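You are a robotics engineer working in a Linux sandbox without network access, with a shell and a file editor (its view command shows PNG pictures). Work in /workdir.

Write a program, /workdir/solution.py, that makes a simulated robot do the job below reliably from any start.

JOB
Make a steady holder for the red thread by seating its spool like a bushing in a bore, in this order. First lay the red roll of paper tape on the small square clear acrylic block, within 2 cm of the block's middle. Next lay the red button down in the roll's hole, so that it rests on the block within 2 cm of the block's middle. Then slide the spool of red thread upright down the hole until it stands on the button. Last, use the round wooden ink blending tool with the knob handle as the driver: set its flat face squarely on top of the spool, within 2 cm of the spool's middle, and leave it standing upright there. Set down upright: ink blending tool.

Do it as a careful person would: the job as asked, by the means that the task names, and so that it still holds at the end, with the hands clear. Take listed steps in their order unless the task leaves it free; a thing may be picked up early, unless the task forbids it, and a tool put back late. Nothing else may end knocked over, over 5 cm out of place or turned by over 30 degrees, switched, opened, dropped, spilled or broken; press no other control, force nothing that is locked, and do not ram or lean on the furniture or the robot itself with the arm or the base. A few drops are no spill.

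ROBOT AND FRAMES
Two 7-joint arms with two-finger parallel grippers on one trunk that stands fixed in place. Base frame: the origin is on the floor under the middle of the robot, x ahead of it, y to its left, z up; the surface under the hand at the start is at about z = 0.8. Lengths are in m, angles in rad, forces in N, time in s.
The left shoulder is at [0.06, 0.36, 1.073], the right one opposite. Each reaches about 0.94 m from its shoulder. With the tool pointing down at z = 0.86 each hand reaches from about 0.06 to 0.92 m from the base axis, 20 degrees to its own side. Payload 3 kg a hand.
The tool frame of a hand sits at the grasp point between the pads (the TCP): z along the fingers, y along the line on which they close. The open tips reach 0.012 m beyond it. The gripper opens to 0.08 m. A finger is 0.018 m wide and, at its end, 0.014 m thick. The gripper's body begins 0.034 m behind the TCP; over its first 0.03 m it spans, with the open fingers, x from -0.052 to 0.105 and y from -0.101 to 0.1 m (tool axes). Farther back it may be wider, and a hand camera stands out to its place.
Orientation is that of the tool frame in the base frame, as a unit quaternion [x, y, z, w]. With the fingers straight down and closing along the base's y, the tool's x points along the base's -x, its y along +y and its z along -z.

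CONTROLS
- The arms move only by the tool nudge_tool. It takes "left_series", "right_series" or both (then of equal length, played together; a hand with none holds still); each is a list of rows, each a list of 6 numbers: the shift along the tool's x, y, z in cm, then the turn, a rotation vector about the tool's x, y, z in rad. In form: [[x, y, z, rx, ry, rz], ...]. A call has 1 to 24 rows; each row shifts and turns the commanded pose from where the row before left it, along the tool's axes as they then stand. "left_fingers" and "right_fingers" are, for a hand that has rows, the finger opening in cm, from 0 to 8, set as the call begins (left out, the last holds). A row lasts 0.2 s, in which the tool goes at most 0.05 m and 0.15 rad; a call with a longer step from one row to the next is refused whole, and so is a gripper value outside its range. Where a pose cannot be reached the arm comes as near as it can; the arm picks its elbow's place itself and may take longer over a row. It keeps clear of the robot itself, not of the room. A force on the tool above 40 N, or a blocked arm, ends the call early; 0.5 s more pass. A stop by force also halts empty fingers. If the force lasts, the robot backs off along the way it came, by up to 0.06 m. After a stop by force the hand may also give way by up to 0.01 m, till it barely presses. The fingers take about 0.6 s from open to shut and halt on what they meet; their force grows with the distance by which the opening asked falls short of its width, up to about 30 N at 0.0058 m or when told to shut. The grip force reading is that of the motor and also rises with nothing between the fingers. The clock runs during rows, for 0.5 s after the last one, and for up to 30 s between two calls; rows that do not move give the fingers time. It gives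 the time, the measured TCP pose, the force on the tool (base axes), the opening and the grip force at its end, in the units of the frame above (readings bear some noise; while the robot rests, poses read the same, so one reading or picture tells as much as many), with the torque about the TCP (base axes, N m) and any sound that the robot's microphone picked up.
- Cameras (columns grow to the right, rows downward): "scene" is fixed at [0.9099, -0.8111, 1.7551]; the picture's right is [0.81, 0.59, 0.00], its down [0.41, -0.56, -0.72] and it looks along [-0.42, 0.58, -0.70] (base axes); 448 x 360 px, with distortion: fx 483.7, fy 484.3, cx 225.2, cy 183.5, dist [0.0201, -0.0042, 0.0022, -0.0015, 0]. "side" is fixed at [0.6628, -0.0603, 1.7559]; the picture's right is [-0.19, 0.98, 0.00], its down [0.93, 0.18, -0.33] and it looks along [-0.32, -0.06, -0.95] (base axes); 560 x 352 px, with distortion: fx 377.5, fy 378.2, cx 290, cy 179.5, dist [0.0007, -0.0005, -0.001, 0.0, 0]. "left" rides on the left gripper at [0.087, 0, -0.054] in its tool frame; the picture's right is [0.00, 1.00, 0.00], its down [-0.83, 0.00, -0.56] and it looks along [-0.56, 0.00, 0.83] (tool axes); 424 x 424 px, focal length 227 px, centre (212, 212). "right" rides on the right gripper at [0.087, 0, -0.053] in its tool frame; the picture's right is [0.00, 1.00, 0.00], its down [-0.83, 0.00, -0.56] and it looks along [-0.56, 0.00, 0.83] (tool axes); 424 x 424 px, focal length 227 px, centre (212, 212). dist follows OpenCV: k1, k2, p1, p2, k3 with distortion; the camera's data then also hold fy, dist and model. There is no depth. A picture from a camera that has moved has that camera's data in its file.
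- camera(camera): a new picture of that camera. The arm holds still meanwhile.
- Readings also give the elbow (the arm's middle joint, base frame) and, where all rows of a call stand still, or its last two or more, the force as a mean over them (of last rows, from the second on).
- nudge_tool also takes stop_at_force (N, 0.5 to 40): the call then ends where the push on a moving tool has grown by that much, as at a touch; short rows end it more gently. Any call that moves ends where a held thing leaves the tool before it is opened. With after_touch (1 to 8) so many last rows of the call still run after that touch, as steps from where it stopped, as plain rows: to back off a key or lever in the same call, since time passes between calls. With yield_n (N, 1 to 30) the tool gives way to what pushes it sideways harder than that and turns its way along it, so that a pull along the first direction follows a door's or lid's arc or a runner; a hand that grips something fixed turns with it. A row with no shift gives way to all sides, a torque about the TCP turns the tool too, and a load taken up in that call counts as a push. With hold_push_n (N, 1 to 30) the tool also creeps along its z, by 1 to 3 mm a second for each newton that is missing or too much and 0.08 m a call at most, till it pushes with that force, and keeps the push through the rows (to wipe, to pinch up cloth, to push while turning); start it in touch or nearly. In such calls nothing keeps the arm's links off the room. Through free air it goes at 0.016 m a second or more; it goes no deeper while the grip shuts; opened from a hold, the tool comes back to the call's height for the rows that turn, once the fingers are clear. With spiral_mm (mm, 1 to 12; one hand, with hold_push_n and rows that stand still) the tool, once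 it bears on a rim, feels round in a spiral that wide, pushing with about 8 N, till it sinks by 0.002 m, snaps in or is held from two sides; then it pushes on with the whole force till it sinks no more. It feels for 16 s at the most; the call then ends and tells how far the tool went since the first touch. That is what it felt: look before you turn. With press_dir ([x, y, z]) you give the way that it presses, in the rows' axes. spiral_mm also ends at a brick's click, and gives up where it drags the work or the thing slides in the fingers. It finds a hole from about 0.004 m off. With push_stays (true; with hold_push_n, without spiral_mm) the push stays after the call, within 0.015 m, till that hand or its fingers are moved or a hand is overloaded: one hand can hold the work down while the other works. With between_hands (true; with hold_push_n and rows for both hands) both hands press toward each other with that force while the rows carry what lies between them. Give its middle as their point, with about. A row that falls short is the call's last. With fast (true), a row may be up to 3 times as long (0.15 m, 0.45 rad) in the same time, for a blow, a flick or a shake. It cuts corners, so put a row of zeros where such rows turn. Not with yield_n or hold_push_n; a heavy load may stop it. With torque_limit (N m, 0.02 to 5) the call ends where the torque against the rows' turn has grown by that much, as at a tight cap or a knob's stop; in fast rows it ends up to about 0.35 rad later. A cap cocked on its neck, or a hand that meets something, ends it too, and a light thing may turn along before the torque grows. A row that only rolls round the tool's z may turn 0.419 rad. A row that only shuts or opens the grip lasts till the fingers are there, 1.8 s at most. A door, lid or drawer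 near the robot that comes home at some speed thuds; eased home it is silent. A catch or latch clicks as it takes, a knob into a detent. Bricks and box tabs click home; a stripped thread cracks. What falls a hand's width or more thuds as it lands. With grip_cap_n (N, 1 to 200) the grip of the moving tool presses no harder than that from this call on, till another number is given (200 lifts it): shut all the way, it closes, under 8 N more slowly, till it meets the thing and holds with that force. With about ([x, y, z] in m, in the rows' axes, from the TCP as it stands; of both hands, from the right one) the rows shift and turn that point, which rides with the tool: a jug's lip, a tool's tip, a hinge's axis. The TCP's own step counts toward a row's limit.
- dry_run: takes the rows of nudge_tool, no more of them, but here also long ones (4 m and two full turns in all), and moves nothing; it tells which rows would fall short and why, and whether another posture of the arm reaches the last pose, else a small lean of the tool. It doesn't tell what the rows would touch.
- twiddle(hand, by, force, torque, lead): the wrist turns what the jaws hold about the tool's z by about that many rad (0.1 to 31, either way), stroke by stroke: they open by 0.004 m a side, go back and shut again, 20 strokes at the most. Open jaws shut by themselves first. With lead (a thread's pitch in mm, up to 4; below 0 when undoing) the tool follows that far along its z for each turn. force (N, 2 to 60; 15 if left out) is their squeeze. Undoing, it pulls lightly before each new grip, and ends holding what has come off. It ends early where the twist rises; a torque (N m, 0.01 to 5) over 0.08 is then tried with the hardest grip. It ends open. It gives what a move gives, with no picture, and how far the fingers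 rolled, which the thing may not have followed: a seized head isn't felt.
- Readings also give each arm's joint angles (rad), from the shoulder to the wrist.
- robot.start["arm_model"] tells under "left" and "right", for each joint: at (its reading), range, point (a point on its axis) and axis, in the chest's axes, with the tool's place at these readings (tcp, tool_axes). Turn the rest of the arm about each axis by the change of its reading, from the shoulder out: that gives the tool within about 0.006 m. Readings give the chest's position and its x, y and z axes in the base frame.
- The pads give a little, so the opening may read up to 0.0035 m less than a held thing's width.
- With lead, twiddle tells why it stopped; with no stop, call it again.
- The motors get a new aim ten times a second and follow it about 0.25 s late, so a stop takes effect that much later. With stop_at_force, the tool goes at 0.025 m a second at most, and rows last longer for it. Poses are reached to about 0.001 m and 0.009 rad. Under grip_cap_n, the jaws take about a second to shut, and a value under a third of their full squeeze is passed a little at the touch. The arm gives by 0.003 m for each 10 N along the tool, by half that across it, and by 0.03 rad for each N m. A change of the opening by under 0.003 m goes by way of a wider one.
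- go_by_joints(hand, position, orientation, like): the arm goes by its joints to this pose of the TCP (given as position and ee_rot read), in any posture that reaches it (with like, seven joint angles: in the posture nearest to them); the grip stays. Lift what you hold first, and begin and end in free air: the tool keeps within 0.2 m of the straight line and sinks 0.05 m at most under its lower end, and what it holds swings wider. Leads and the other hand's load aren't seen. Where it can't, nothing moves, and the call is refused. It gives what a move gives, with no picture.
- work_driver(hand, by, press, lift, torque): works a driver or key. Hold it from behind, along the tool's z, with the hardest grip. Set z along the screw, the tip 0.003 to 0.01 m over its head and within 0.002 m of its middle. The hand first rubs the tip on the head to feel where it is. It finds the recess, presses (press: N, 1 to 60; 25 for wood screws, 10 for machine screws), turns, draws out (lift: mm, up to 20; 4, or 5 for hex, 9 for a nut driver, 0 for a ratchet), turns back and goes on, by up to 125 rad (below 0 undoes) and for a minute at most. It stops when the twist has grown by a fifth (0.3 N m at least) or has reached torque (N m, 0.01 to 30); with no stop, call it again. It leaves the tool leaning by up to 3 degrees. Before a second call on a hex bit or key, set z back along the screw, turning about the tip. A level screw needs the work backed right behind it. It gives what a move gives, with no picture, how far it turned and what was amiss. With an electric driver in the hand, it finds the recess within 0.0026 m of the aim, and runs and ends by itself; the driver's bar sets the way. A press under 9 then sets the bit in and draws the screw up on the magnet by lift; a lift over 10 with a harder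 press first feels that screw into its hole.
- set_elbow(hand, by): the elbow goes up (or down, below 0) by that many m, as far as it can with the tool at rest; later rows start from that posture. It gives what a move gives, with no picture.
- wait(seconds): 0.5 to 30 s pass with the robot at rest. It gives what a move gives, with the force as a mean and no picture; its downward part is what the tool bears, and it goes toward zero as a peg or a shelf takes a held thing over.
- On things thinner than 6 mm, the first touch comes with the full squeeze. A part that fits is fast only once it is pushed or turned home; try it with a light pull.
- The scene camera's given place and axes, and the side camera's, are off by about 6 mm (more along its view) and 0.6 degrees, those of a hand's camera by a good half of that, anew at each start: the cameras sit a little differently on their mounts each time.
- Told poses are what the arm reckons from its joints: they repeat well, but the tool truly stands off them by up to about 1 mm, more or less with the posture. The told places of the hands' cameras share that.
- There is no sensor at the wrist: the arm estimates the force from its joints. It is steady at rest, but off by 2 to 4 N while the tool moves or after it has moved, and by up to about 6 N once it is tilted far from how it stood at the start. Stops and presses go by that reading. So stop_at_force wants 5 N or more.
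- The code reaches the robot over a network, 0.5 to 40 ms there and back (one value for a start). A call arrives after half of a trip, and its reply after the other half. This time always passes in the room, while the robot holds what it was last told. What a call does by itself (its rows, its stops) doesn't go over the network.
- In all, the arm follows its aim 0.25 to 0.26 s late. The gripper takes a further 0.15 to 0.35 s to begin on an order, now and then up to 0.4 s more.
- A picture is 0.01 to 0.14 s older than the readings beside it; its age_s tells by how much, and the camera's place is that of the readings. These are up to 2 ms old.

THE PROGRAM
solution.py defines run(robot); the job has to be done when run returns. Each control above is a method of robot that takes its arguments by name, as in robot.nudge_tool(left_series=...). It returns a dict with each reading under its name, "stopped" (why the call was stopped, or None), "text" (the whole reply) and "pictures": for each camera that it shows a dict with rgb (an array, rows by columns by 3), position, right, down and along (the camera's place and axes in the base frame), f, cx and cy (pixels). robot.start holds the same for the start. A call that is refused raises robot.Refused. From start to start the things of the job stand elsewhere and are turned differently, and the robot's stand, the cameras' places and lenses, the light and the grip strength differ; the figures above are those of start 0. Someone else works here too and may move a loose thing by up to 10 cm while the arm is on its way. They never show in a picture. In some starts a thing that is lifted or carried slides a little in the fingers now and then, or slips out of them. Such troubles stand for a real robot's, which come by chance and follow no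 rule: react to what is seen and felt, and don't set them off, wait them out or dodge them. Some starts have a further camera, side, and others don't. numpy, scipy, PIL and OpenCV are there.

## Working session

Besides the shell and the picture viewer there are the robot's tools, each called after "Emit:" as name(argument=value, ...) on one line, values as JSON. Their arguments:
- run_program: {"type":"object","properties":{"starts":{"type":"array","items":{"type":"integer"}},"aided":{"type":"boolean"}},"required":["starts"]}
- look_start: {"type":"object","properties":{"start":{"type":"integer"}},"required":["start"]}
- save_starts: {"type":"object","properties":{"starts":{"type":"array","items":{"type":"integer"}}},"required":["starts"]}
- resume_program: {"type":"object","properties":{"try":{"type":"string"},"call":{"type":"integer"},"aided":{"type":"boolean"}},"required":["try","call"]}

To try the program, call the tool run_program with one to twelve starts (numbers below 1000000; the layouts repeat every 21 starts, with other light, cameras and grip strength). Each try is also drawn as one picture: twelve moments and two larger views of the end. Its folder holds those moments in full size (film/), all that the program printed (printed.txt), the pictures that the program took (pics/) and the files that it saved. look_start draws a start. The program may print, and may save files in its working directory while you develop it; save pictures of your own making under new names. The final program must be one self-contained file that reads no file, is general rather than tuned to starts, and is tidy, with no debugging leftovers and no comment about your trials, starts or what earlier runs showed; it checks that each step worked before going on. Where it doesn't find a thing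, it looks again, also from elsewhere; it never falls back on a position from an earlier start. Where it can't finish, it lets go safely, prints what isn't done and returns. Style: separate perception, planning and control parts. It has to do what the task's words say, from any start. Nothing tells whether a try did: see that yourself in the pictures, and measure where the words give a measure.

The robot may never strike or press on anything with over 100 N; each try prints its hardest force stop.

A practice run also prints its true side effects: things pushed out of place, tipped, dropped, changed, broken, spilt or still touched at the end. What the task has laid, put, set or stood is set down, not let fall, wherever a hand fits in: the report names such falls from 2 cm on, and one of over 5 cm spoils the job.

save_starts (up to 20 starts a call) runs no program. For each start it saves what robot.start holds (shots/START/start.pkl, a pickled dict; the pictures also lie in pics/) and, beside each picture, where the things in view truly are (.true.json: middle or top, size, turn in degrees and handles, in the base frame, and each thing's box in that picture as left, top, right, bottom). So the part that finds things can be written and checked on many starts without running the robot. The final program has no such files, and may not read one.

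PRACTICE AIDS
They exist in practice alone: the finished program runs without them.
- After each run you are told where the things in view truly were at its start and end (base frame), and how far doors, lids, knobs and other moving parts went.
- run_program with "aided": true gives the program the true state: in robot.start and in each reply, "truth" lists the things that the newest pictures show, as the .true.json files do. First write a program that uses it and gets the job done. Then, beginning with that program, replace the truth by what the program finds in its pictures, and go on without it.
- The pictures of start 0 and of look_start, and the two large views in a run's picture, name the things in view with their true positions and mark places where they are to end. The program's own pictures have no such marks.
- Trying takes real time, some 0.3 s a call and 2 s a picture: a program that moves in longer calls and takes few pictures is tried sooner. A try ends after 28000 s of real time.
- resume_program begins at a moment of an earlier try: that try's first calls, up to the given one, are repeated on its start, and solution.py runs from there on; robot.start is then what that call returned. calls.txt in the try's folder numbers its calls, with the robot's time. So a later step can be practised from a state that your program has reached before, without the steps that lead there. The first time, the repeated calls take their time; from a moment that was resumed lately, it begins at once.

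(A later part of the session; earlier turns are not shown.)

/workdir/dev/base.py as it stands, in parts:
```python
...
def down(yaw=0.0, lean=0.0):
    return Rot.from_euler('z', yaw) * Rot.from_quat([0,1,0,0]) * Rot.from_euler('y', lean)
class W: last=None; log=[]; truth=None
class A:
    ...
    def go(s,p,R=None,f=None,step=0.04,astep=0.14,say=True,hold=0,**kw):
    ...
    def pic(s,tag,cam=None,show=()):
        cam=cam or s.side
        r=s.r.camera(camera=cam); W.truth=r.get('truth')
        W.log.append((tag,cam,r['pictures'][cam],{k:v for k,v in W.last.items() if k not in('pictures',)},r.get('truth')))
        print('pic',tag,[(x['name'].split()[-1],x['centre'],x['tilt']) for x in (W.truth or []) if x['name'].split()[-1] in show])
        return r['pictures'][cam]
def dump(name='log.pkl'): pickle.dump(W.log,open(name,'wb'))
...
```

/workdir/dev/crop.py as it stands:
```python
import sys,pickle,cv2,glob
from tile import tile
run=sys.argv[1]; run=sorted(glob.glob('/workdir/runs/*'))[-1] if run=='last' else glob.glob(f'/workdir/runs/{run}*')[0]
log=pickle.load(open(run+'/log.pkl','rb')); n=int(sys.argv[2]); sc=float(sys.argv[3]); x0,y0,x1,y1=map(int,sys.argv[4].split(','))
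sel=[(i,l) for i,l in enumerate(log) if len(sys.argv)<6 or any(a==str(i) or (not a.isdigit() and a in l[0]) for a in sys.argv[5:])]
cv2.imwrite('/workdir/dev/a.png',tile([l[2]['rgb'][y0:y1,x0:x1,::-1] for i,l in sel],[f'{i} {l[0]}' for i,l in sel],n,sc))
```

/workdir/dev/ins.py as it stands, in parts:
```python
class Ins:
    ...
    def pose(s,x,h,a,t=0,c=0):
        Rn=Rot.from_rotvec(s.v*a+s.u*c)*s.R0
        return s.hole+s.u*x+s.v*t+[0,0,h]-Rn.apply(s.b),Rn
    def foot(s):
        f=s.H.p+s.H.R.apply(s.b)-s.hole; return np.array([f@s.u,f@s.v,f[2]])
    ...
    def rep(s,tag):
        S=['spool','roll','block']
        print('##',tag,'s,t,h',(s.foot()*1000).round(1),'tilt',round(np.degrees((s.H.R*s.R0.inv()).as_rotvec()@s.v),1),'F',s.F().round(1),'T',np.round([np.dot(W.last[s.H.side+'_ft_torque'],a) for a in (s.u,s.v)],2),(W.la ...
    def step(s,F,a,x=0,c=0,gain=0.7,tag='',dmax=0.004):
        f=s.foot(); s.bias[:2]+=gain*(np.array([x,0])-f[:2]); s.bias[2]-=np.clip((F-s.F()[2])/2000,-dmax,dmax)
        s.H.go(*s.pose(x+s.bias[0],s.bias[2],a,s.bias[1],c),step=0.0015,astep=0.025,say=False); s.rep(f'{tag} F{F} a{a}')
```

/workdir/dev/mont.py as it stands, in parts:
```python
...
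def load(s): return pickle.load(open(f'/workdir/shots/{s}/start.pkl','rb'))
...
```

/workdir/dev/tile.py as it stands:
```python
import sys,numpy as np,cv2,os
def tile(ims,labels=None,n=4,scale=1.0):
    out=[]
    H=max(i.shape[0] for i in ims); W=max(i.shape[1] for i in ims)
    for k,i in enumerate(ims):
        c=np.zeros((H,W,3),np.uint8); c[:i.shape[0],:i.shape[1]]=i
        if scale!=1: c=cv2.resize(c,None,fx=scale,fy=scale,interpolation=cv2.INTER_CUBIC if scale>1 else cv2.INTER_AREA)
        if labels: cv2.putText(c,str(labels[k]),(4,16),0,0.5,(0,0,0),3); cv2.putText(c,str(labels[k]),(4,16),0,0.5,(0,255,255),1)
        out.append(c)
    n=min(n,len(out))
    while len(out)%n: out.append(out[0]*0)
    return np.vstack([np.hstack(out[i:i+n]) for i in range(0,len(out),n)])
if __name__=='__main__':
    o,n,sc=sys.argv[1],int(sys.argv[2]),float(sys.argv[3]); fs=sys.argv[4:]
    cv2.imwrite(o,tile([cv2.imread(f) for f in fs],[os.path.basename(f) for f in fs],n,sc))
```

```bash
cd /workdir; grep -E '^(##|pic|stopped)' runs/013_start0/printed.txt | cut -c1-240; grep -i -A3 'stopped' runs/013_start0/printed.txt | head -20 | cut -c1-400; python3 - <<'E'
import pickle
L=pickle.load(open('runs/013_start0/log.pkl','rb'))
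for l in L: print(l[0], l[3].get('stopped'))
E
python3 dev/crop.py last 3 3 140,130,290,280
```

```text
## in s,t,h [-0.3 -0.3  1.2] tilt 14.6 F [ 0.7 -1.5  0.8] T [0.18 0.13]  [('roll', [0.66, -0.058, 0.822], 0), ('block', [0.662, -0.058, 0.809], 0), ('spool', [0.656, -0.06, 0.85], 14)]
##  F6 a0.26 s,t,h [-0.6 -0.5  0.8] tilt 14.7 F [ 1.2 -1.1  4. ] T [0.16 0.1 ]  [('roll', [0.66, -0.058, 0.822], 0), ('block', [0.662, -0.058, 0.809], 0), ('spool', [0.656, -0.059, 0.85], 14)]
##  F12 a0.26 s,t,h [-0.4 -0.5  0.5] tilt 14.9 F [ 1.  -0.9  9.2] T [0.14 0.09]  [('roll', [0.66, -0.058, 0.821], 1), ('block', [0.662, -0.058, 0.809], 1), ('spool', [0.656, -0.059, 0.85], 14)]
##  F16 a0.2 s,t,h [-0.8 -0.5 -0. ] tilt 12.0 F [ 2.5 -1.3 15. ] T [0.13 0.01]  [('roll', [0.66, -0.058, 0.821], 1), ('block', [0.662, -0.058, 0.809], 1), ('spool', [0.658, -0.059, 0.849], 11)]
##  F20 a0.14 s,t,h [-1.1 -0.3 -0.2] tilt 8.6 F [ 2.7 -1.6 20.8] T [0.05 0.02]  [('roll', [0.66, -0.058, 0.821], 1), ('block', [0.663, -0.058, 0.809], 1), ('spool', [0.659, -0.059, 0.849], 8)]
##  F24 a0.08 s,t,h [-1.4 -0.2 -0.3] tilt 5.3 F [ 1.7 -1.5 21.4] T [0.18 0.15]  [('roll', [0.661, -0.058, 0.821], 0), ('block', [0.663, -0.058, 0.809], 0), ('spool', [0.661, -0.058, 0.85], 5)]
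##  F26 a0.03 s,t,h [-1.1 -0.1 -0.4] tilt 2.9 F [ 0.4 -2.  23.3] T [0.24 0.16]  [('roll', [0.661, -0.058, 0.821], 0), ('block', [0.663, -0.058, 0.809], 0), ('spool', [0.661, -0.058, 0.85], 3)]
##  F26 a0 s,t,h [-1.  -0.1 -0.4] tilt 1.1 F [ 1.8 -1.7 27. ] T [0.21 0.15]  [('roll', [0.661, -0.058, 0.821], 0), ('block', [0.663, -0.058, 0.809], 0), ('spool', [0.662, -0.058, 0.85], 2)]
##  F26 a0 s,t,h [-0.2  0.3 -1. ] tilt 1.2 F [-0.6 -2.7 24.8] T [0.21 0.11]  [('roll', [0.661, -0.059, 0.821], 0), ('block', [0.663, -0.058, 0.809], 1), ('spool', [0.661, -0.059, 0.85], 3)]
pic held [('roll', [0.661, -0.059, 0.821], 0), ('spool', [0.661, -0.059, 0.85], 3)]
##  F12 a0 s,t,h [ 1.1  0.8 -0.8] tilt 0.9 F [-4.  -3.5 14.2] T [0.12 0.1 ]  [('roll', [0.66, -0.059, 0.821], 1), ('block', [0.662, -0.058, 0.809], 1), ('spool', [0.661, -0.059, 0.85], 3)]
##  F3 a0 s,t,h [ 2.9  1.1 -0.4] tilt 0.1 F [-0.9 -2.   4.5] T [ 0.02 -0.1 ]  [('roll', [0.66, -0.06, 0.822], 1), ('block', [0.662, -0.059, 0.809], 1), ('spool', [0.659, -0.06, 0.85], 2)]
pic above [('roll', [0.66, -0.06, 0.822], 0), ('spool', [0.66, -0.06, 0.85], 2)]
## over s,t,h [0.2 0.  1. ] tilt -0.1 F [-1.  -1.6  0.7] T [ 0.08 -0.08]  [('roll', [0.66, -0.06, 0.822], 0), ('block', [0.662, -0.059, 0.809], 0), ('spool', [0.66, -0.06, 0.85], 2)]
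##  F8 a0 s,t,h [-0.4 -0.   0.3] tilt 0.1 F [-0.1 -1.7  6.5] T [ 0.19 -0.08]  [('roll', [0.66, -0.06, 0.822], 0), ('block', [0.662, -0.059, 0.809], 0), ('spool', [0.66, -0.06, 0.85], 0)]
##  F16 a0 s,t,h [-0.4 -0.2  0.1] tilt 0.3 F [ 0.1 -1.  13. ] T [ 0.19 -0.05]  [('roll', [0.66, -0.06, 0.821], 0), ('block', [0.662, -0.058, 0.809], 0), ('spool', [0.66, -0.06, 0.85], 0)]
##  F24 a0 s,t,h [-0.7 -0.2 -0.1] tilt 0.5 F [ 1.8 -1.2 20.4] T [ 0.16 -0.07]  [('roll', [0.66, -0.059, 0.821], 0), ('block', [0.662, -0.058, 0.809], 0), ('spool', [0.66, -0.059, 0.849], 0)]
##  F32 a0 s,t,h [-1.  -0.4 -0.2] tilt 0.5 F [ 2.6  0.2 24.9] T [ 0.19 -0.12]  [('roll', [0.661, -0.059, 0.821], 0), ('block', [0.663, -0.058, 0.809], 0), ('spool', [0.66, -0.059, 0.849], 1)]
##  F35 a0 s,t,h [-1.2 -0.1 -0.4] tilt 0.6 F [ 3.3 -1.  31.3] T [ 0.3  -0.16]  [('roll', [0.661, -0.059, 0.821], 0), ('block', [0.663, -0.058, 0.809], 1), ('spool', [0.661, -0.059, 0.849], 1)]
## stroke 0.006 s,t,h [-2.3 -0.6  0.3] tilt 0.6 F [-0.5 -2.2  4.7] T [ 0.19 -0.08] stopped in row 1 (right hand): the force on the to [('roll', [0.661, -0.059, 0.822], 0), ('block', [0.663, -0.058, 0.809], 0), ('spool', [0.661, -0.059, 0.85
pic s [('roll', [0.661, -0.059, 0.822], 0), ('spool', [0.661, -0.059, 0.85], 0)]
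##  F16 a0 s,t,h [-1.1 -0.  -0.2] tilt 0.7 F [-3.1 -0.7 11.1] T [0.07 0.13]  [('roll', [0.661, -0.059, 0.821], 1), ('block', [0.662, -0.058, 0.809], 1), ('spool', [0.66, -0.059, 0.85], 1)]
##  F28 a0 s,t,h [-1.2 -0.  -0.2] tilt 0.9 F [-1.   0.  23.6] T [ 0.1  -0.04]  [('roll', [0.661, -0.059, 0.821], 1), ('block', [0.662, -0.058, 0.809], 1), ('spool', [0.66, -0.059, 0.849], 1)]
##  F34 a0 s,t,h [-1.3 -0.2 -0.3] tilt 1.0 F [-0.2  0.5 31.8] T [ 0.11 -0.12]  [('roll', [0.661, -0.059, 0.821], 1), ('block', [0.662, -0.058, 0.809], 1), ('spool', [0.66, -0.059, 0.849], 1)]
## stroke 0.012 s,t,h [-3.1  0.3  0.2] tilt 1.2 F [ 1.  -0.9  8.2] T [0.15 0.05] stopped in row 1 (right hand): the force on the to [('roll', [0.661, -0.058, 0.822], 0), ('block', [0.663, -0.058, 0.809], 0), ('spool', [0.661, -0.058, 0.85],
pic s [('roll', [0.661, -0.058, 0.822], 0), ('spool', [0.661, -0.058, 0.85], 0)]
##  F16 a0 s,t,h [-0.6 -0.2 -0.2] tilt 0.5 F [-2.9 -0.8 12.9] T [ 0.13 -0.02]  [('roll', [0.659, -0.059, 0.821], 1), ('block', [0.662, -0.058, 0.809], 1), ('spool', [0.658, -0.059, 0.85], 1)]
##  F28 a0 s,t,h [-1.  -0.4 -0.4] tilt 0.6 F [ 1.  -0.  24.7] T [ 0.17 -0.12]  [('roll', [0.659, -0.058, 0.821], 0), ('block', [0.662, -0.058, 0.809], 1), ('spool', [0.659, -0.058, 0.849], 1)]
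##  F34 a0 s,t,h [-1.1 -0.6 -0.3] tilt 0.7 F [ 2.4 -0.1 32.9] T [ 0.2  -0.19]  [('roll', [0.659, -0.058, 0.821], 0), ('block', [0.662, -0.058, 0.809], 1), ('spool', [0.659, -0.058, 0.849], 1)]
## stroke 0.018 s,t,h [-2.2 -0.1  0.6] tilt 0.6 F [-2.7 -1.7  4. ] T [ 0.14 -0.23] stopped in row 1 (right hand): the force on the to [('roll', [0.659, -0.058, 0.822], 0), ('block', [0.662, -0.058, 0.809], 0), ('spool', [0.659, -0.058, 0.85
pic s [('roll', [0.659, -0.058, 0.822], 0), ('spool', [0.659, -0.058, 0.85], 0)]
##  F16 a0 s,t,h [-1.2 -0.  -0.2] tilt 0.8 F [-2.1 -2.4 12.3] T [ 0.19 -0.06]  [('roll', [0.659, -0.058, 0.821], 1), ('block', [0.662, -0.058, 0.809], 1), ('spool', [0.659, -0.058, 0.85], 1)]
##  F28 a0 s,t,h [-1.2 -0.3 -0.4] tilt 0.9 F [-0.4 -0.9 23.9] T [ 0.25 -0.16]  [('roll', [0.659, -0.058, 0.821], 1), ('block', [0.662, -0.058, 0.809], 1), ('spool', [0.659, -0.058, 0.849], 1)]
##  F34 a0 s,t,h [-1.1 -0.6 -0.3] tilt 1.0 F [ 0.8 -0.9 32.2] T [ 0.23 -0.2 ]  [('roll', [0.659, -0.058, 0.821], 1), ('block', [0.662, -0.058, 0.809], 1), ('spool', [0.659, -0.058, 0.849], 1)]
##  F0 a0 s,t,h [ 2.4 -0.1  0.2] tilt 0.7 F [-2.3 -2.2  8. ] T [0.15 0.06]  [('roll', [0.656, -0.059, 0.821], 1), ('block', [0.661, -0.058, 0.809], 1), ('spool', [0.656, -0.059, 0.85], 2)]
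pic end [('roll', [0.656, -0.059, 0.822], 0), ('spool', [0.656, -0.059, 0.85], 0)]
## stroke 0.006 s,t,h [-2.3 -0.6  0.3] tilt 0.6 F [-0.5 -2.2  4.7] T [ 0.19 -0.08] stopped in row 1 (right hand): the force on the to [('roll', [0.661, -0.059, 0.822], 0), ('block', [0.663, -0.058, 0.809], 0), ('spool', [0.661, -0.059, 0.85], 0)]
time: 72.9
left_position: [0.45, 0.4499, 1.0497]
left_ee_rot: [0.0, 1.0, 0.0, 0.0]
--
## stroke 0.012 s,t,h [-3.1  0.3  0.2] tilt 1.2 F [ 1.  -0.9  8.2] T [0.15 0.05] stopped in row 1 (right hand): the force on the to [('roll', [0.661, -0.058, 0.822], 0), ('block', [0.663, -0.058, 0.809], 0), ('spool', [0.661, -0.058, 0.85], 0)]
time: 78.5
left_position: [0.4501, 0.4502, 1.0496]
left_ee_rot: [0.0, 1.0, 0.0, 0.0]
--
## stroke 0.018 s,t,h [-2.2 -0.1  0.6] tilt 0.6 F [-2.7 -1.7  4. ] T [ 0.14 -0.23] stopped in row 1 (right hand): the force on the to [('roll', [0.659, -0.058, 0.822], 0), ('block', [0.662, -0.058, 0.809], 0), ('spool', [0.659, -0.058, 0.85], 0)]
time: 84.0
left_position: [0.4503, 0.4503, 1.0491]
left_ee_rot: [0.0, 1.0, 0.0, -0.001]
held None
above None
s stopped in row 1 (right hand): the force on the tool passed its limit at 42 N (the readings are from after the stop); the commanded pose is now the measured one
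s stopped in row 1 (right hand): the force on the tool passed its limit at 47 N (the readings are from after the stop); the commanded pose is now the measured one
s stopped in row 1 (right hand): the force on the tool passed its limit at 58 N (the readings are from after the stop); the commanded pose is now the measured one
end None
```

View /workdir/dev/a.png

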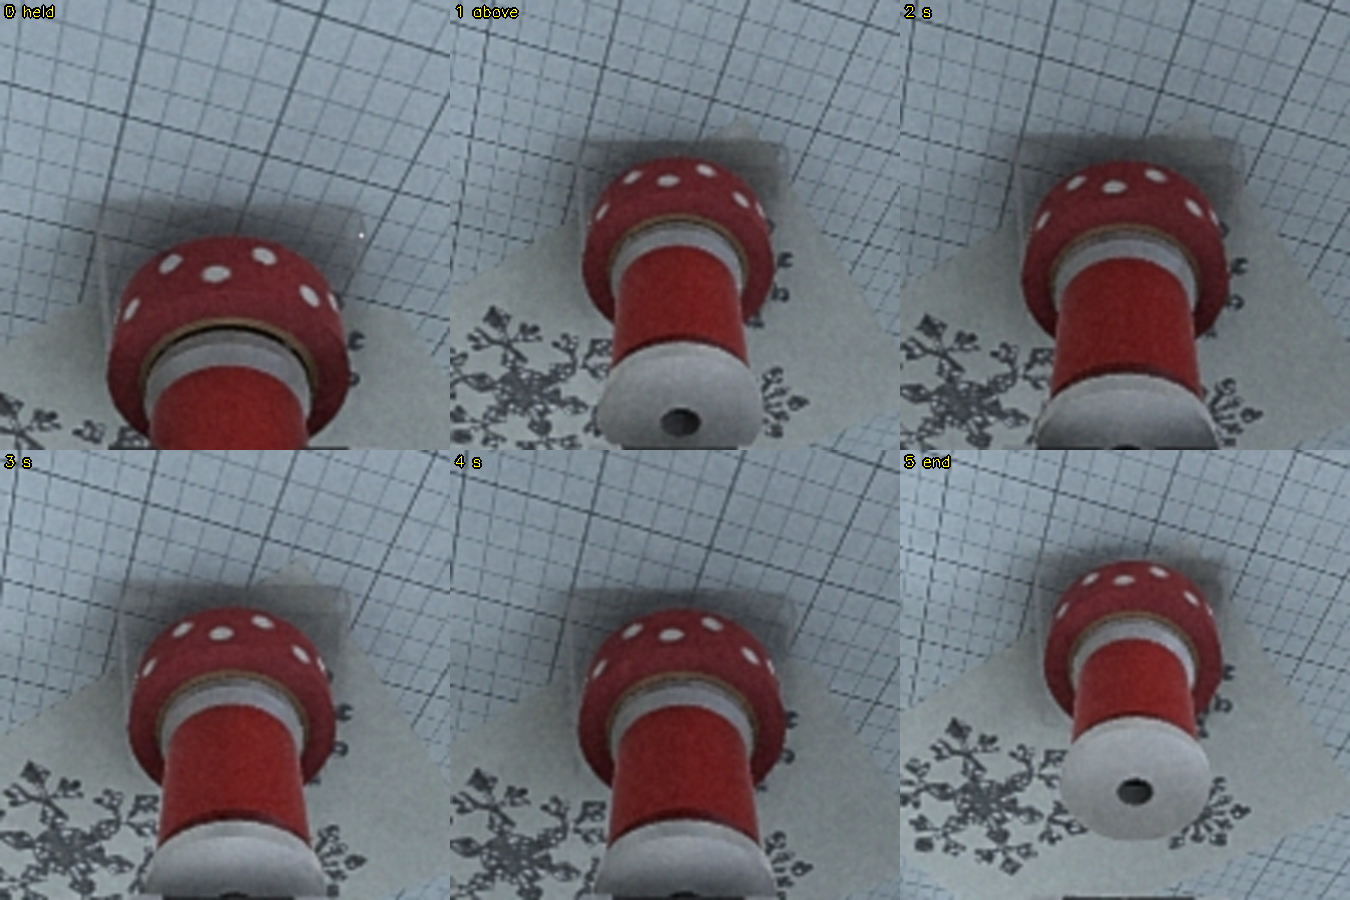

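```bash
cd /workdir; cat > dev/e12.py <<'E'
def run(robot):
    R=A(robot,'right'); b=np.array([0,0,0.0296]); foot=R.p+R.R.apply(b)
    R.go(R.p+[0,0,0.008],down(0.3+0.26),say=False)
    I=Ins(R,b,[foot[0],foot[1],0.829],sign=-1,axis='x'); a=0.47
    R.go(*I.pose(0,0.012,0),step=0.005,say=False)
    R.go(*I.pose(0,0.012,a),step=0.005,astep=0.06,say=False)
    R.go(*I.pose(0,0.002,a),step=0.001,say=False); I.bias[2]=0.002; I.rep('in')
    R.pic('in')
    for F in (8,14,20,24,28,30,33,33): I.step(F,a,0); print(W.last['right_width'])
    R.pic('deep')
    for aa in (0.40,0.33,0.26,0.2,0.14,0.08,0.03,0,0): I.step(32,aa,0); R.pic('right'); print(W.last['right_width'])
    dump()
E
cat dev/base.py dev/ins.py dev/e12.py > solution.py
```

```text
(no output)
```

Emit:
resume_program(try="005_start0", call=46, aided=true)

```text
start 0: the program ran to its end; ended at 69 s after 32 calls; force stops 0; side effects: spool red is still touched; picture: runs/014_start0/film.png
truly, at the start (base frame, m): red paper tape roll middle [0.353, -0.225, 0.807], turned -166.0 degrees; small acrylic block middle [0.662, -0.058, 0.809], turned -75.0 degrees; button middle [0.532, -0.38, 0.802], turned 92.0 degrees; thread spool middle [0.443, 0.155, 0.821], turned 37.0 degrees; ink blending tool middle [0.366, 0.137, 0.832], turned 111.0 degrees; large acrylic block middle [0.605, 0.225, 0.806], turned -82.0 degrees; cream note card middle [0.705, 0.225, 0.8], turned -87.0 degrees; white background card middle [0.62, 0.35, 0.8], turned -94.0 degrees; blue ink pad lid middle [0.805, 0.225, 0.812], turned -95.0 degrees; blue ink pad middle [0.805, 0.225, 0.807], turned -95.0 degrees; button middle [0.505, -0.25, 0.802], turned -90.0 degrees; noel stamp middle [0.785, 0.32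, 0.813], turned -100.0 degrees; teal sparkle pen middle [0.577, -0.415, 0.806], turned 92.0 degrees; fine-tip glue bottle middle [0.505, -0.45, 0.812], turned -90.0 degrees; glue nozzle middle [0.545, -0.45, 0.812], turned -90.0 degrees; silver sparkle pen middle [0.614, -0.418, 0.806], turned 95.0 degrees
truly, at the end (base frame, m): red paper tape roll middle [0.661, -0.059, 0.821], turned -168.0 degrees; small acrylic block middle [0.662, -0.058, 0.809], turned -76.0 degrees; thread spool middle [0.66, -0.058, 0.849], turned 20.0 degrees; ink blending tool middle [0.366, 0.137, 0.832], turned 111.0 degrees; white card panel middle [0.719, -0.055, 0.804], turned -129.0 degrees; grid paper pad middle [0.724, -0.061, 0.802], turned -90.0 degrees; small silver snowflake middle [0.719, -0.017, 0.804], turned -67.0 degrees; large silver snowflake middle [0.735, -0.084, 0.804], turned -34.0 degrees; practice card middle [0.856, -0.193, 0.816], turned -100.0 degrees; aqua snowflake middle [0.831, -0.228, 0.817], turned -77.0 degrees; scratched cutting plate middle [0.85, -0.208, 0.814], turned -96.0 degrees; frosted base plate middle [0.852, -0.212, 0.807], turned -97.0 degrees; yellow plastic shim middle [0.858, -0.209, 0.812], turned -93.0 degrees; button middle [0.505, -0.25, 0.802], turned -90.0 degrees; cream note card middle [0.705, 0.225, 0.8], turned -87.0 degrees; art brush middle [0.565, 0.57, 0.805], turned -88.0 degrees
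 F [-2.3  3.7 27.8] T [-0.28  0.08]  [('roll', [0.663, -0.06, 0.821], 1), ('block', [0.663, -0.058, 0.809], 1), ('spool', [0.668, -0.067, 0.846], 29)]
0.0163
##  F33 a0.47 s,t,h [ 0.9  1.9 -2.2] tilt 27.4 F [-1.3  5.1 32.8] T [-0.22  0.09]  [('roll', [0.663, -0.06, 0.821], 1), ('block', [0.663, -0.058, 0.809], 1), ('spool', [0.668, -0.067, 0.846], 29)]
0.0163
##  F33 a0.47 s,t,h [ 1.   1.3 -2.2] tilt 27.4 F [-1.5  8.2 30.6] T [-0.21  0.15]  [('roll', [0.662, -0.06, 0.821], 2), ('block', [0.663, -0.058, 0.809], 1), ('spool', [0.667, -0.067, 0.846], 29)]
0.0163
pic deep []
##  F32 a0.4 s,t,h [ 0.6  0.3 -2.4] tilt 23.4 F [ 1.6  6.3 30.3] T [-0.09  0.34]  [('roll', [0.662, -0.061, 0.821], 2), ('block', [0.663, -0.058, 0.809], 1), ('spool', [0.666, -0.066, 0.847], 25)]
pic right []
0.0163
##  F32 a0.33 s,t,h [ 0.7 -0.1 -2.2] tilt 19.2 F [ 1.1  3.7 32. ] T [-0.09  0.25]  [('roll', [0.661, -0.061, 0.821], 1), ('block', [0.663, -0.058, 0.809], 1), ('spool', [0.665, -0.065, 0.847], 21)]
pic right []
0.016
##  F32 a0.26 s,t,h [ 0.3 -0.1 -2.1] tilt 15.4 F [ 2.8  2.3 32.5] T [-0.1   0.17]  [('roll', [0.661, -0.061, 0.821], 1), ('block', [0.662, -0.058, 0.809], 1), ('spool', [0.664, -0.064, 0.848], 17)]
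pic right []
0.0163
##  F32 a0.2 s,t,h [ 0.1 -0.2 -2.1] tilt 11.6 F [ 3.2  2.6 31.3] T [-0.03  0.25]  [('roll', [0.661, -0.06, 0.821], 1), ('block', [0.662, -0.058, 0.809], 1), ('spool', [0.663, -0.063, 0.848], 13)]
pic right []
0.0163
##  F32 a0.14 s,t,h [-0.5 -0.5 -2.3] tilt 8.1 F [ 3.7  0.8 31.5] T [0.16 0.27]  [('roll', [0.66, -0.06, 0.821], 1), ('block', [0.662, -0.058, 0.809], 1), ('spool', [0.662, -0.062, 0.849], 9)]
pic right []
0.0163
##  F32 a0.08 s,t,h [-0.3 -0.2 -2.5] tilt 4.5 F [ 2.2 -2.1 30.7] T [0.1  0.29]  [('roll', [0.66, -0.06, 0.821], 1), ('block', [0.662, -0.058, 0.809], 1), ('spool', [0.661, -0.06, 0.849], 6)]
pic right []
0.0163
##  F32 a0.03 s,t,h [-0.5 -0.1 -2.6] tilt 2.2 F [ 2.6 -1.9 34.3] T [0.   0.29]  [('roll', [0.661, -0.06, 0.821], 1), ('block', [0.662, -0.058, 0.809], 1), ('spool', [0.66, -0.059, 0.849], 4)]
pic right []
0.0163
##  F32 a0 s,t,h [-0.6 -0.1 -2.4] tilt 0.6 F [ 1.9  1.6 30.3] T [0.12 0.22]  [('roll', [0.66, -0.059, 0.821], 1), ('block', [0.662, -0.058, 0.809], 1), ('spool', [0.66, -0.059, 0.849], 2)]
pic right []
0.0163
##  F32 a0 s,t,h [-0.6  0.  -2.4] tilt 0.1 F [ 2.1 -1.4 32.5] T [0.04 0.28]  [('roll', [0.661, -0.059, 0.821], 1), ('block', [0.662, -0.058, 0.809], 1), ('spool', [0.66, -0.058, 0.849], 2)]
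pic right []
0.0163
```

```bash
cd /workdir; d=$(ls -d runs/* | tail -1); cat $d/printed.txt | grep -v '^pic' | cut -c1-250; python3 dev/crop.py last 4 2.2 130,170,300,340
```

```text
## in s,t,h [0.1 0.8 5.6] tilt 27.0 F [-1.8 -0.1  6.9] T [-0.04 -0.2 ]  [('roll', [0.661, -0.058, 0.822], 1), ('block', [0.662, -0.058, 0.809], 1), ('spool', [0.667, -0.066, 0.853], 27)]
##  F8 a0.47 s,t,h [-1.1 -0.4  1.5] tilt 27.0 F [-1.1  1.7  3.3] T [-0.01 -0.16]  [('roll', [0.661, -0.06, 0.822], 0), ('block', [0.663, -0.058, 0.809], 0), ('spool', [0.665, -0.066, 0.849], 27)]
0.016
##  F14 a0.47 s,t,h [-0.5  0.2  1.1] tilt 27.1 F [-1.3 -0.7 10.3] T [-0.   -0.08]  [('roll', [0.662, -0.06, 0.822], 0), ('block', [0.663, -0.058, 0.809], 0), ('spool', [0.666, -0.066, 0.849], 27)]
0.016
##  F20 a0.47 s,t,h [-0.   0.   0.4] tilt 27.3 F [-2.7 -0.1 15.6] T [-0.13  0.06]  [('roll', [0.662, -0.06, 0.821], 1), ('block', [0.663, -0.058, 0.809], 1), ('spool', [0.666, -0.067, 0.848], 27)]
0.016
##  F24 a0.47 s,t,h [ 0.2  0.9 -0.5] tilt 27.3 F [-1.9 -1.6 21.2] T [-0.23  0.08]  [('roll', [0.663, -0.06, 0.821], 1), ('block', [0.663, -0.058, 0.809], 1), ('spool', [0.667, -0.067, 0.847], 28)]
0.016
##  F28 a0.47 s,t,h [ 0.6  1.5 -1.3] tilt 27.4 F [-2.7 -0.6 26.1] T [-0.24  0.11]  [('roll', [0.663, -0.06, 0.821], 1), ('block', [0.663, -0.058, 0.809], 1), ('spool', [0.668, -0.067, 0.847], 29)]
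0.0163
##  F30 a0.47 s,t,h [ 0.7  1.6 -1.6] tilt 27.4 F [-2.3  3.7 27.8] T [-0.28  0.08]  [('roll', [0.663, -0.06, 0.821], 1), ('block', [0.663, -0.058, 0.809], 1), ('spool', [0.668, -0.067, 0.846], 29)]
0.0163
##  F33 a0.47 s,t,h [ 0.9  1.9 -2.2] tilt 27.4 F [-1.3  5.1 32.8] T [-0.22  0.09]  [('roll', [0.663, -0.06, 0.821], 1), ('block', [0.663, -0.058, 0.809], 1), ('spool', [0.668, -0.067, 0.846], 29)]
0.0163
##  F33 a0.47 s,t,h [ 1.   1.3 -2.2] tilt 27.4 F [-1.5  8.2 30.6] T [-0.21  0.15]  [('roll', [0.662, -0.06, 0.821], 2), ('block', [0.663, -0.058, 0.809], 1), ('spool', [0.667, -0.067, 0.846], 29)]
0.0163
##  F32 a0.4 s,t,h [ 0.6  0.3 -2.4] tilt 23.4 F [ 1.6  6.3 30.3] T [-0.09  0.34]  [('roll', [0.662, -0.061, 0.821], 2), ('block', [0.663, -0.058, 0.809], 1), ('spool', [0.666, -0.066, 0.847], 25)]
0.0163
##  F32 a0.33 s,t,h [ 0.7 -0.1 -2.2] tilt 19.2 F [ 1.1  3.7 32. ] T [-0.09  0.25]  [('roll', [0.661, -0.061, 0.821], 1), ('block', [0.663, -0.058, 0.809], 1), ('spool', [0.665, -0.065, 0.847], 21)]
0.016
##  F32 a0.26 s,t,h [ 0.3 -0.1 -2.1] tilt 15.4 F [ 2.8  2.3 32.5] T [-0.1   0.17]  [('roll', [0.661, -0.061, 0.821], 1), ('block', [0.662, -0.058, 0.809], 1), ('spool', [0.664, -0.064, 0.848], 17)]
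0.0163
##  F32 a0.2 s,t,h [ 0.1 -0.2 -2.1] tilt 11.6 F [ 3.2  2.6 31.3] T [-0.03  0.25]  [('roll', [0.661, -0.06, 0.821], 1), ('block', [0.662, -0.058, 0.809], 1), ('spool', [0.663, -0.063, 0.848], 13)]
0.0163
##  F32 a0.14 s,t,h [-0.5 -0.5 -2.3] tilt 8.1 F [ 3.7  0.8 31.5] T [0.16 0.27]  [('roll', [0.66, -0.06, 0.821], 1), ('block', [0.662, -0.058, 0.809], 1), ('spool', [0.662, -0.062, 0.849], 9)]
0.0163
##  F32 a0.08 s,t,h [-0.3 -0.2 -2.5] tilt 4.5 F [ 2.2 -2.1 30.7] T [0.1  0.29]  [('roll', [0.66, -0.06, 0.821], 1), ('block', [0.662, -0.058, 0.809], 1), ('spool', [0.661, -0.06, 0.849], 6)]
0.0163
##  F32 a0.03 s,t,h [-0.5 -0.1 -2.6] tilt 2.2 F [ 2.6 -1.9 34.3] T [0.   0.29]  [('roll', [0.661, -0.06, 0.821], 1), ('block', [0.662, -0.058, 0.809], 1), ('spool', [0.66, -0.059, 0.849], 4)]
0.0163
##  F32 a0 s,t,h [-0.6 -0.1 -2.4] tilt 0.6 F [ 1.9  1.6 30.3] T [0.12 0.22]  [('roll', [0.66, -0.059, 0.821], 1), ('block', [0.662, -0.058, 0.809], 1), ('spool', [0.66, -0.059, 0.849], 2)]
0.0163
##  F32 a0 s,t,h [-0.6  0.  -2.4] tilt 0.1 F [ 2.1 -1.4 32.5] T [0.04 0.28]  [('roll', [0.661, -0.059, 0.821], 1), ('block', [0.662, -0.058, 0.809], 1), ('spool', [0.66, -0.058, 0.849], 2)]
0.0163
```

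View /workdir/dev/a.png

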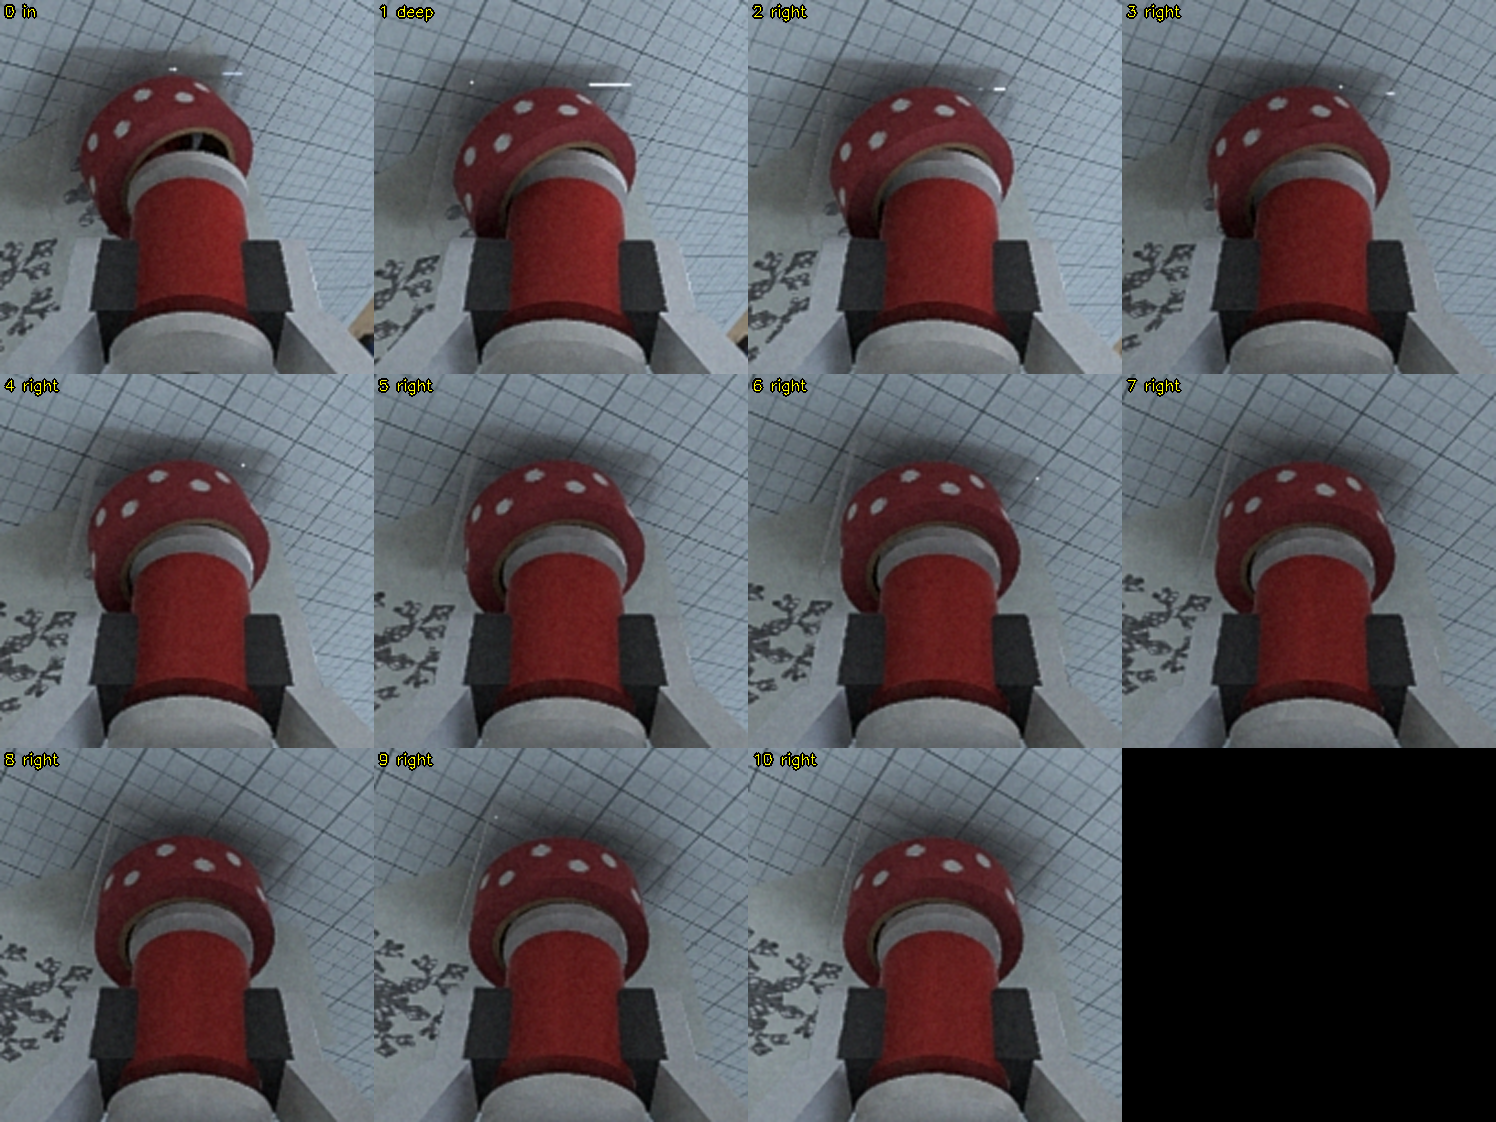

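```bash
cd /workdir; cat > dev/e13.py <<'E'
def run(robot):
    R=A(robot,'right'); b=np.array([0,0,0.0296]); foot=R.p+R.R.apply(b)
    R.go(R.p+[0,0,0.008],down(0.3+0.26),say=False)
    I=Ins(R,b,[foot[0],foot[1],0.829],sign=-1,axis='x'); a=0.47
    R.go(*I.pose(0,0.012,0),step=0.005,say=False)
    R.go(*I.pose(0,0.012,a),step=0.005,astep=0.06,say=False)
    R.go(*I.pose(0,0.002,a),step=0.001,say=False); I.bias[2]=0.002; I.rep('in')
    for F in (8,14,20,26,28): I.step(F,a,0)
    R.pic('deep')
    for k in range(3):
        for c in (0.06,0.12,0.0,-0.06,-0.12,0):
            I.step(28,a,0,c,tag=f'c{c}')
            if abs(c)>0.1: R.pic(f'c{c}')
            if I.foot()[2]<-0.009: break
        R.pic('mid')
        if I.foot()[2]<-0.009: break
    dump()
E
cat dev/base.py dev/ins.py dev/e13.py > solution.py
```

```text
(no output)
```

Emit:
resume_program(try="005_start0", call=46, aided=true)

```text
start 0: the program ran to its end; ended at 80 s after 37 calls; force stops 0; side effects: spool red is still touched; picture: runs/015_start0/film.png
truly, at the start (base frame, m): red paper tape roll middle [0.353, -0.225, 0.807], turned -166.0 degrees; small acrylic block middle [0.662, -0.058, 0.809], turned -75.0 degrees; button middle [0.532, -0.38, 0.802], turned 92.0 degrees; thread spool middle [0.443, 0.155, 0.821], turned 37.0 degrees; ink blending tool middle [0.366, 0.137, 0.832], turned 111.0 degrees; large acrylic block middle [0.605, 0.225, 0.806], turned -82.0 degrees; cream note card middle [0.705, 0.225, 0.8], turned -87.0 degrees; white background card middle [0.62, 0.35, 0.8], turned -94.0 degrees; blue ink pad lid middle [0.805, 0.225, 0.812], turned -95.0 degrees; blue ink pad middle [0.805, 0.225, 0.807], turned -95.0 degrees; button middle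 [0.505, -0.25, 0.802], turned -90.0 degrees; noel stamp middle [0.785, 0.32, 0.813], turned -100.0 degrees; teal sparkle pen middle [0.577, -0.415, 0.806], turned 92.0 degrees; fine-tip glue bottle middle [0.505, -0.45, 0.812], turned -90.0 degrees; glue nozzle middle [0.545, -0.45, 0.812], turned -90.0 degrees; silver sparkle pen middle [0.614, -0.418, 0.806], turned 95.0 degrees
truly, at the end (base frame, m): red paper tape roll middle [0.66, -0.063, 0.821], turned -166.0 degrees; small acrylic block middle [0.661, -0.06, 0.809], turned -77.0 degrees; button middle [0.66, -0.061, 0.815], turned 91.0 degrees; thread spool middle [0.667, -0.069, 0.846], turned 26.0 degrees; ink blending tool middle [0.366, 0.137, 0.832], turned 111.0 degrees; white card panel middle [0.718, -0.055, 0.804], turned -129.0 degrees; grid paper pad middle [0.724, -0.061, 0.802], turned -90.0 degrees; large silver snowflake middle [0.734, -0.084, 0.804], turned -33.0 degrees; small silver snowflake middle [0.719, -0.018, 0.804], turned -67.0 degrees; practice card middle [0.856, -0.193, 0.816], turned -100.0 degrees; aqua snowflake middle [0.831, -0.228, 0.817], turned -77.0 degrees; scratched cutting plate middle [0.85, -0.208, 0.814], turned -96.0 degrees; frosted base plate middle [0.852, -0.212, 0.807], turned -97.0 degrees; yellow plastic shim middle [0.858, -0.209, 0.812], turned -93.0 degrees; button middle [0.505, -0.25, 0.802], turned -90.0 degrees; art brush middle [0.565, 0.57, 0.805], turned -88.0 degrees
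id []
## c0.06 F28 a0.47 s,t,h [-0.6  1.  -2.9] tilt 27.3 F [ 0.4  5.8 26.7] T [-0.29  0.37]  [('roll', [0.66, -0.061, 0.821], 2), ('block', [0.662, -0.058, 0.809], 1), ('spool', [0.665, -0.068, 0.846], 29)]
## c0.12 F28 a0.47 s,t,h [-0.8  0.7 -2.9] tilt 27.1 F [-0.9  7.8 28.7] T [-0.36  0.28]  [('roll', [0.659, -0.062, 0.821], 2), ('block', [0.662, -0.059, 0.809], 2), ('spool', [0.664, -0.068, 0.846], 28)]
pic c0.12 []
## c0.0 F28 a0.47 s,t,h [-0.5 -0.9 -3.8] tilt 27.3 F [-0.6  3.  26.2] T [-0.08  0.23]  [('roll', [0.659, -0.062, 0.821], 1), ('block', [0.661, -0.059, 0.809], 1), ('spool', [0.665, -0.068, 0.846], 30)]
## c-0.06 F28 a0.47 s,t,h [-0.5 -1.3 -4. ] tilt 27.4 F [ 0.  -0.7 27. ] T [0.02 0.28]  [('roll', [0.659, -0.062, 0.821], 0), ('block', [0.661, -0.059, 0.809], 1), ('spool', [0.666, -0.068, 0.846], 30)]
## c-0.12 F28 a0.47 s,t,h [-0.4 -0.9 -4.4] tilt 27.7 F [-0.8 -3.5 28.3] T [-0.15  0.25]  [('roll', [0.66, -0.062, 0.821], 0), ('block', [0.662, -0.059, 0.809], 0), ('spool', [0.668, -0.067, 0.846], 32)]
pic c-0.12 []
## c0 F28 a0.47 s,t,h [-0.6  0.8 -4.3] tilt 27.5 F [-3.6  4.1 26.7] T [-0.26  0.26]  [('roll', [0.66, -0.062, 0.821], 1), ('block', [0.662, -0.059, 0.809], 1), ('spool', [0.666, -0.068, 0.846], 30)]
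pic mid []
## c0.06 F28 a0.47 s,t,h [-0.2  1.2 -4.4] tilt 27.6 F [-3.6  6.9 28.7] T [-0.2   0.27]  [('roll', [0.66, -0.062, 0.821], 2), ('block', [0.661, -0.059, 0.809], 1), ('spool', [0.665, -0.069, 0.846], 29)]
## c0.12 F28 a0.47 s,t,h [ 0.2  0.6 -4.3] tilt 27.3 F [-3.2  8.6 27.7] T [-0.28  0.39]  [('roll', [0.659, -0.063, 0.821], 2), ('block', [0.661, -0.059, 0.809], 1), ('spool', [0.664, -0.07, 0.846], 29)]
pic c0.12 []
## c0.0 F28 a0.47 s,t,h [ 0.3 -0.6 -5.1] tilt 27.4 F [-1.9  3.2 26.7] T [-0.07  0.19]  [('roll', [0.659, -0.064, 0.821], 1), ('block', [0.661, -0.06, 0.809], 1), ('spool', [0.666, -0.07, 0.846], 30)]
## c-0.06 F28 a0.47 s,t,h [ 0.2 -1.3 -5.5] tilt 27.1 F [-0.1 -0.1 26.4] T [-0.05  0.26]  [('roll', [0.659, -0.064, 0.821], 0), ('block', [0.661, -0.06, 0.809], 1), ('spool', [0.666, -0.069, 0.846], 31)]
## c-0.12 F28 a0.47 s,t,h [ 0.6 -1.1 -5.5] tilt 27.5 F [-0.6 -4.9 30.6] T [-0.09  0.12]  [('roll', [0.66, -0.063, 0.821], 0), ('block', [0.661, -0.06, 0.809], 0), ('spool', [0.668, -0.068, 0.846], 32)]
pic c-0.12 []
## c0 F28 a0.47 s,t,h [ 0.   0.7 -5.7] tilt 27.3 F [-1.9  1.8 26.5] T [-0.13  0.25]  [('roll', [0.66, -0.063, 0.821], 1), ('block', [0.661, -0.06, 0.809], 1), ('spool', [0.667, -0.069, 0.846], 30)]
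pic mid []
```

```bash
cd /workdir; d=$(ls -d runs/* | tail -1); cat $d/printed.txt | grep -v '^pic' | cut -c1-250; python3 dev/crop.py last 4 2.2 130,170,300,340
```

```text
## in s,t,h [0.1 0.8 5.6] tilt 27.0 F [-1.8 -0.1  6.9] T [-0.04 -0.2 ]  [('roll', [0.661, -0.058, 0.822], 1), ('block', [0.662, -0.058, 0.809], 1), ('spool', [0.667, -0.066, 0.853], 27)]
##  F8 a0.47 s,t,h [-1.1 -0.4  1.4] tilt 27.0 F [-1.   1.6  3.5] T [-0.   -0.15]  [('roll', [0.661, -0.06, 0.822], 0), ('block', [0.663, -0.058, 0.809], 0), ('spool', [0.665, -0.066, 0.849], 27)]
##  F14 a0.47 s,t,h [-0.4  0.2  1.1] tilt 27.1 F [-0.9 -0.6 10.1] T [-0.01 -0.05]  [('roll', [0.662, -0.06, 0.822], 0), ('block', [0.663, -0.058, 0.809], 0), ('spool', [0.666, -0.066, 0.849], 27)]
##  F20 a0.47 s,t,h [0.  0.8 0.3] tilt 27.2 F [-1.3 -1.  16.4] T [-0.11  0.05]  [('roll', [0.663, -0.06, 0.821], 1), ('block', [0.663, -0.058, 0.809], 1), ('spool', [0.667, -0.066, 0.848], 27)]
##  F26 a0.47 s,t,h [ 0.2  1.1 -0.4] tilt 27.3 F [-2.2  0.3 20.6] T [-0.19  0.11]  [('roll', [0.663, -0.06, 0.821], 1), ('block', [0.663, -0.058, 0.809], 1), ('spool', [0.667, -0.067, 0.847], 28)]
##  F28 a0.47 s,t,h [ 0.5  1.4 -1. ] tilt 27.4 F [-1.6  1.6 25.7] T [-0.2   0.13]  [('roll', [0.663, -0.06, 0.821], 1), ('block', [0.663, -0.058, 0.809], 1), ('spool', [0.668, -0.067, 0.847], 28)]
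## c0.06 F28 a0.47 s,t,h [ 1.   2.1 -1.6] tilt 27.5 F [-0.7  5.4 28.3] T [-0.34  0.13]  [('roll', [0.663, -0.06, 0.821], 2), ('block', [0.663, -0.058, 0.809], 1), ('spool', [0.667, -0.068, 0.847], 29)]
## c0.12 F28 a0.47 s,t,h [ 1.5  0.2 -1.1] tilt 27.4 F [-0.7  8.9 27.6] T [-0.34  0.2 ]  [('roll', [0.661, -0.062, 0.821], 3), ('block', [0.663, -0.059, 0.809], 2), ('spool', [0.665, -0.07, 0.847], 29)]
## c0.0 F28 a0.47 s,t,h [ 1.  -0.5 -2.1] tilt 27.4 F [ 0.3  2.8 23.8] T [-0.    0.36]  [('roll', [0.661, -0.062, 0.821], 1), ('block', [0.662, -0.059, 0.809], 1), ('spool', [0.666, -0.068, 0.846], 29)]
## c-0.06 F28 a0.47 s,t,h [ 0.8 -0.7 -2.4] tilt 27.4 F [ 1.8 -0.7 28. ] T [-0.01  0.16]  [('roll', [0.661, -0.062, 0.821], 0), ('block', [0.662, -0.059, 0.809], 1), ('spool', [0.667, -0.068, 0.846], 30)]
## c-0.12 F28 a0.47 s,t,h [ 0.6 -1.  -2.7] tilt 27.3 F [ 2.8 -3.6 27.1] T [-0.04  0.17]  [('roll', [0.661, -0.061, 0.821], 1), ('block', [0.662, -0.059, 0.809], 0), ('spool', [0.668, -0.067, 0.846], 31)]
## c0 F28 a0.47 s,t,h [-0.6  0.9 -3.3] tilt 27.3 F [ 2.2  2.5 29.1] T [-0.07  0.23]  [('roll', [0.661, -0.061, 0.821], 1), ('block', [0.662, -0.058, 0.809], 1), ('spool', [0.666, -0.067, 0.846], 29)]
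## c0.06 F28 a0.47 s,t,h [-0.6  1.  -2.9] tilt 27.3 F [ 0.4  5.8 26.7] T [-0.29  0.37]  [('roll', [0.66, -0.061, 0.821], 2), ('block', [0.662, -0.058, 0.809], 1), ('spool', [0.665, -0.068, 0.846], 29)]
## c0.12 F28 a0.47 s,t,h [-0.8  0.7 -2.9] tilt 27.1 F [-0.9  7.8 28.7] T [-0.36  0.28]  [('roll', [0.659, -0.062, 0.821], 2), ('block', [0.662, -0.059, 0.809], 2), ('spool', [0.664, -0.068, 0.846], 28)]
## c0.0 F28 a0.47 s,t,h [-0.5 -0.9 -3.8] tilt 27.3 F [-0.6  3.  26.2] T [-0.08  0.23]  [('roll', [0.659, -0.062, 0.821], 1), ('block', [0.661, -0.059, 0.809], 1), ('spool', [0.665, -0.068, 0.846], 30)]
## c-0.06 F28 a0.47 s,t,h [-0.5 -1.3 -4. ] tilt 27.4 F [ 0.  -0.7 27. ] T [0.02 0.28]  [('roll', [0.659, -0.062, 0.821], 0), ('block', [0.661, -0.059, 0.809], 1), ('spool', [0.666, -0.068, 0.846], 30)]
## c-0.12 F28 a0.47 s,t,h [-0.4 -0.9 -4.4] tilt 27.7 F [-0.8 -3.5 28.3] T [-0.15  0.25]  [('roll', [0.66, -0.062, 0.821], 0), ('block', [0.662, -0.059, 0.809], 0), ('spool', [0.668, -0.067, 0.846], 32)]
## c0 F28 a0.47 s,t,h [-0.6  0.8 -4.3] tilt 27.5 F [-3.6  4.1 26.7] T [-0.26  0.26]  [('roll', [0.66, -0.062, 0.821], 1), ('block', [0.662, -0.059, 0.809], 1), ('spool', [0.666, -0.068, 0.846], 30)]
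## c0.06 F28 a0.47 s,t,h [-0.2  1.2 -4.4] tilt 27.6 F [-3.6  6.9 28.7] T [-0.2   0.27]  [('roll', [0.66, -0.062, 0.821], 2), ('block', [0.661, -0.059, 0.809], 1), ('spool', [0.665, -0.069, 0.846], 29)]
## c0.12 F28 a0.47 s,t,h [ 0.2  0.6 -4.3] tilt 27.3 F [-3.2  8.6 27.7] T [-0.28  0.39]  [('roll', [0.659, -0.063, 0.821], 2), ('block', [0.661, -0.059, 0.809], 1), ('spool', [0.664, -0.07, 0.846], 29)]
## c0.0 F28 a0.47 s,t,h [ 0.3 -0.6 -5.1] tilt 27.4 F [-1.9  3.2 26.7] T [-0.07  0.19]  [('roll', [0.659, -0.064, 0.821], 1), ('block', [0.661, -0.06, 0.809], 1), ('spool', [0.666, -0.07, 0.846], 30)]
## c-0.06 F28 a0.47 s,t,h [ 0.2 -1.3 -5.5] tilt 27.1 F [-0.1 -0.1 26.4] T [-0.05  0.26]  [('roll', [0.659, -0.064, 0.821], 0), ('block', [0.661, -0.06, 0.809], 1), ('spool', [0.666, -0.069, 0.846], 31)]
## c-0.12 F28 a0.47 s,t,h [ 0.6 -1.1 -5.5] tilt 27.5 F [-0.6 -4.9 30.6] T [-0.09  0.12]  [('roll', [0.66, -0.063, 0.821], 0), ('block', [0.661, -0.06, 0.809], 0), ('spool', [0.668, -0.068, 0.846], 32)]
## c0 F28 a0.47 s,t,h [ 0.   0.7 -5.7] tilt 27.3 F [-1.9  1.8 26.5] T [-0.13  0.25]  [('roll', [0.66, -0.063, 0.821], 1), ('block', [0.661, -0.06, 0.809], 1), ('spool', [0.667, -0.069, 0.846], 30)]
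```

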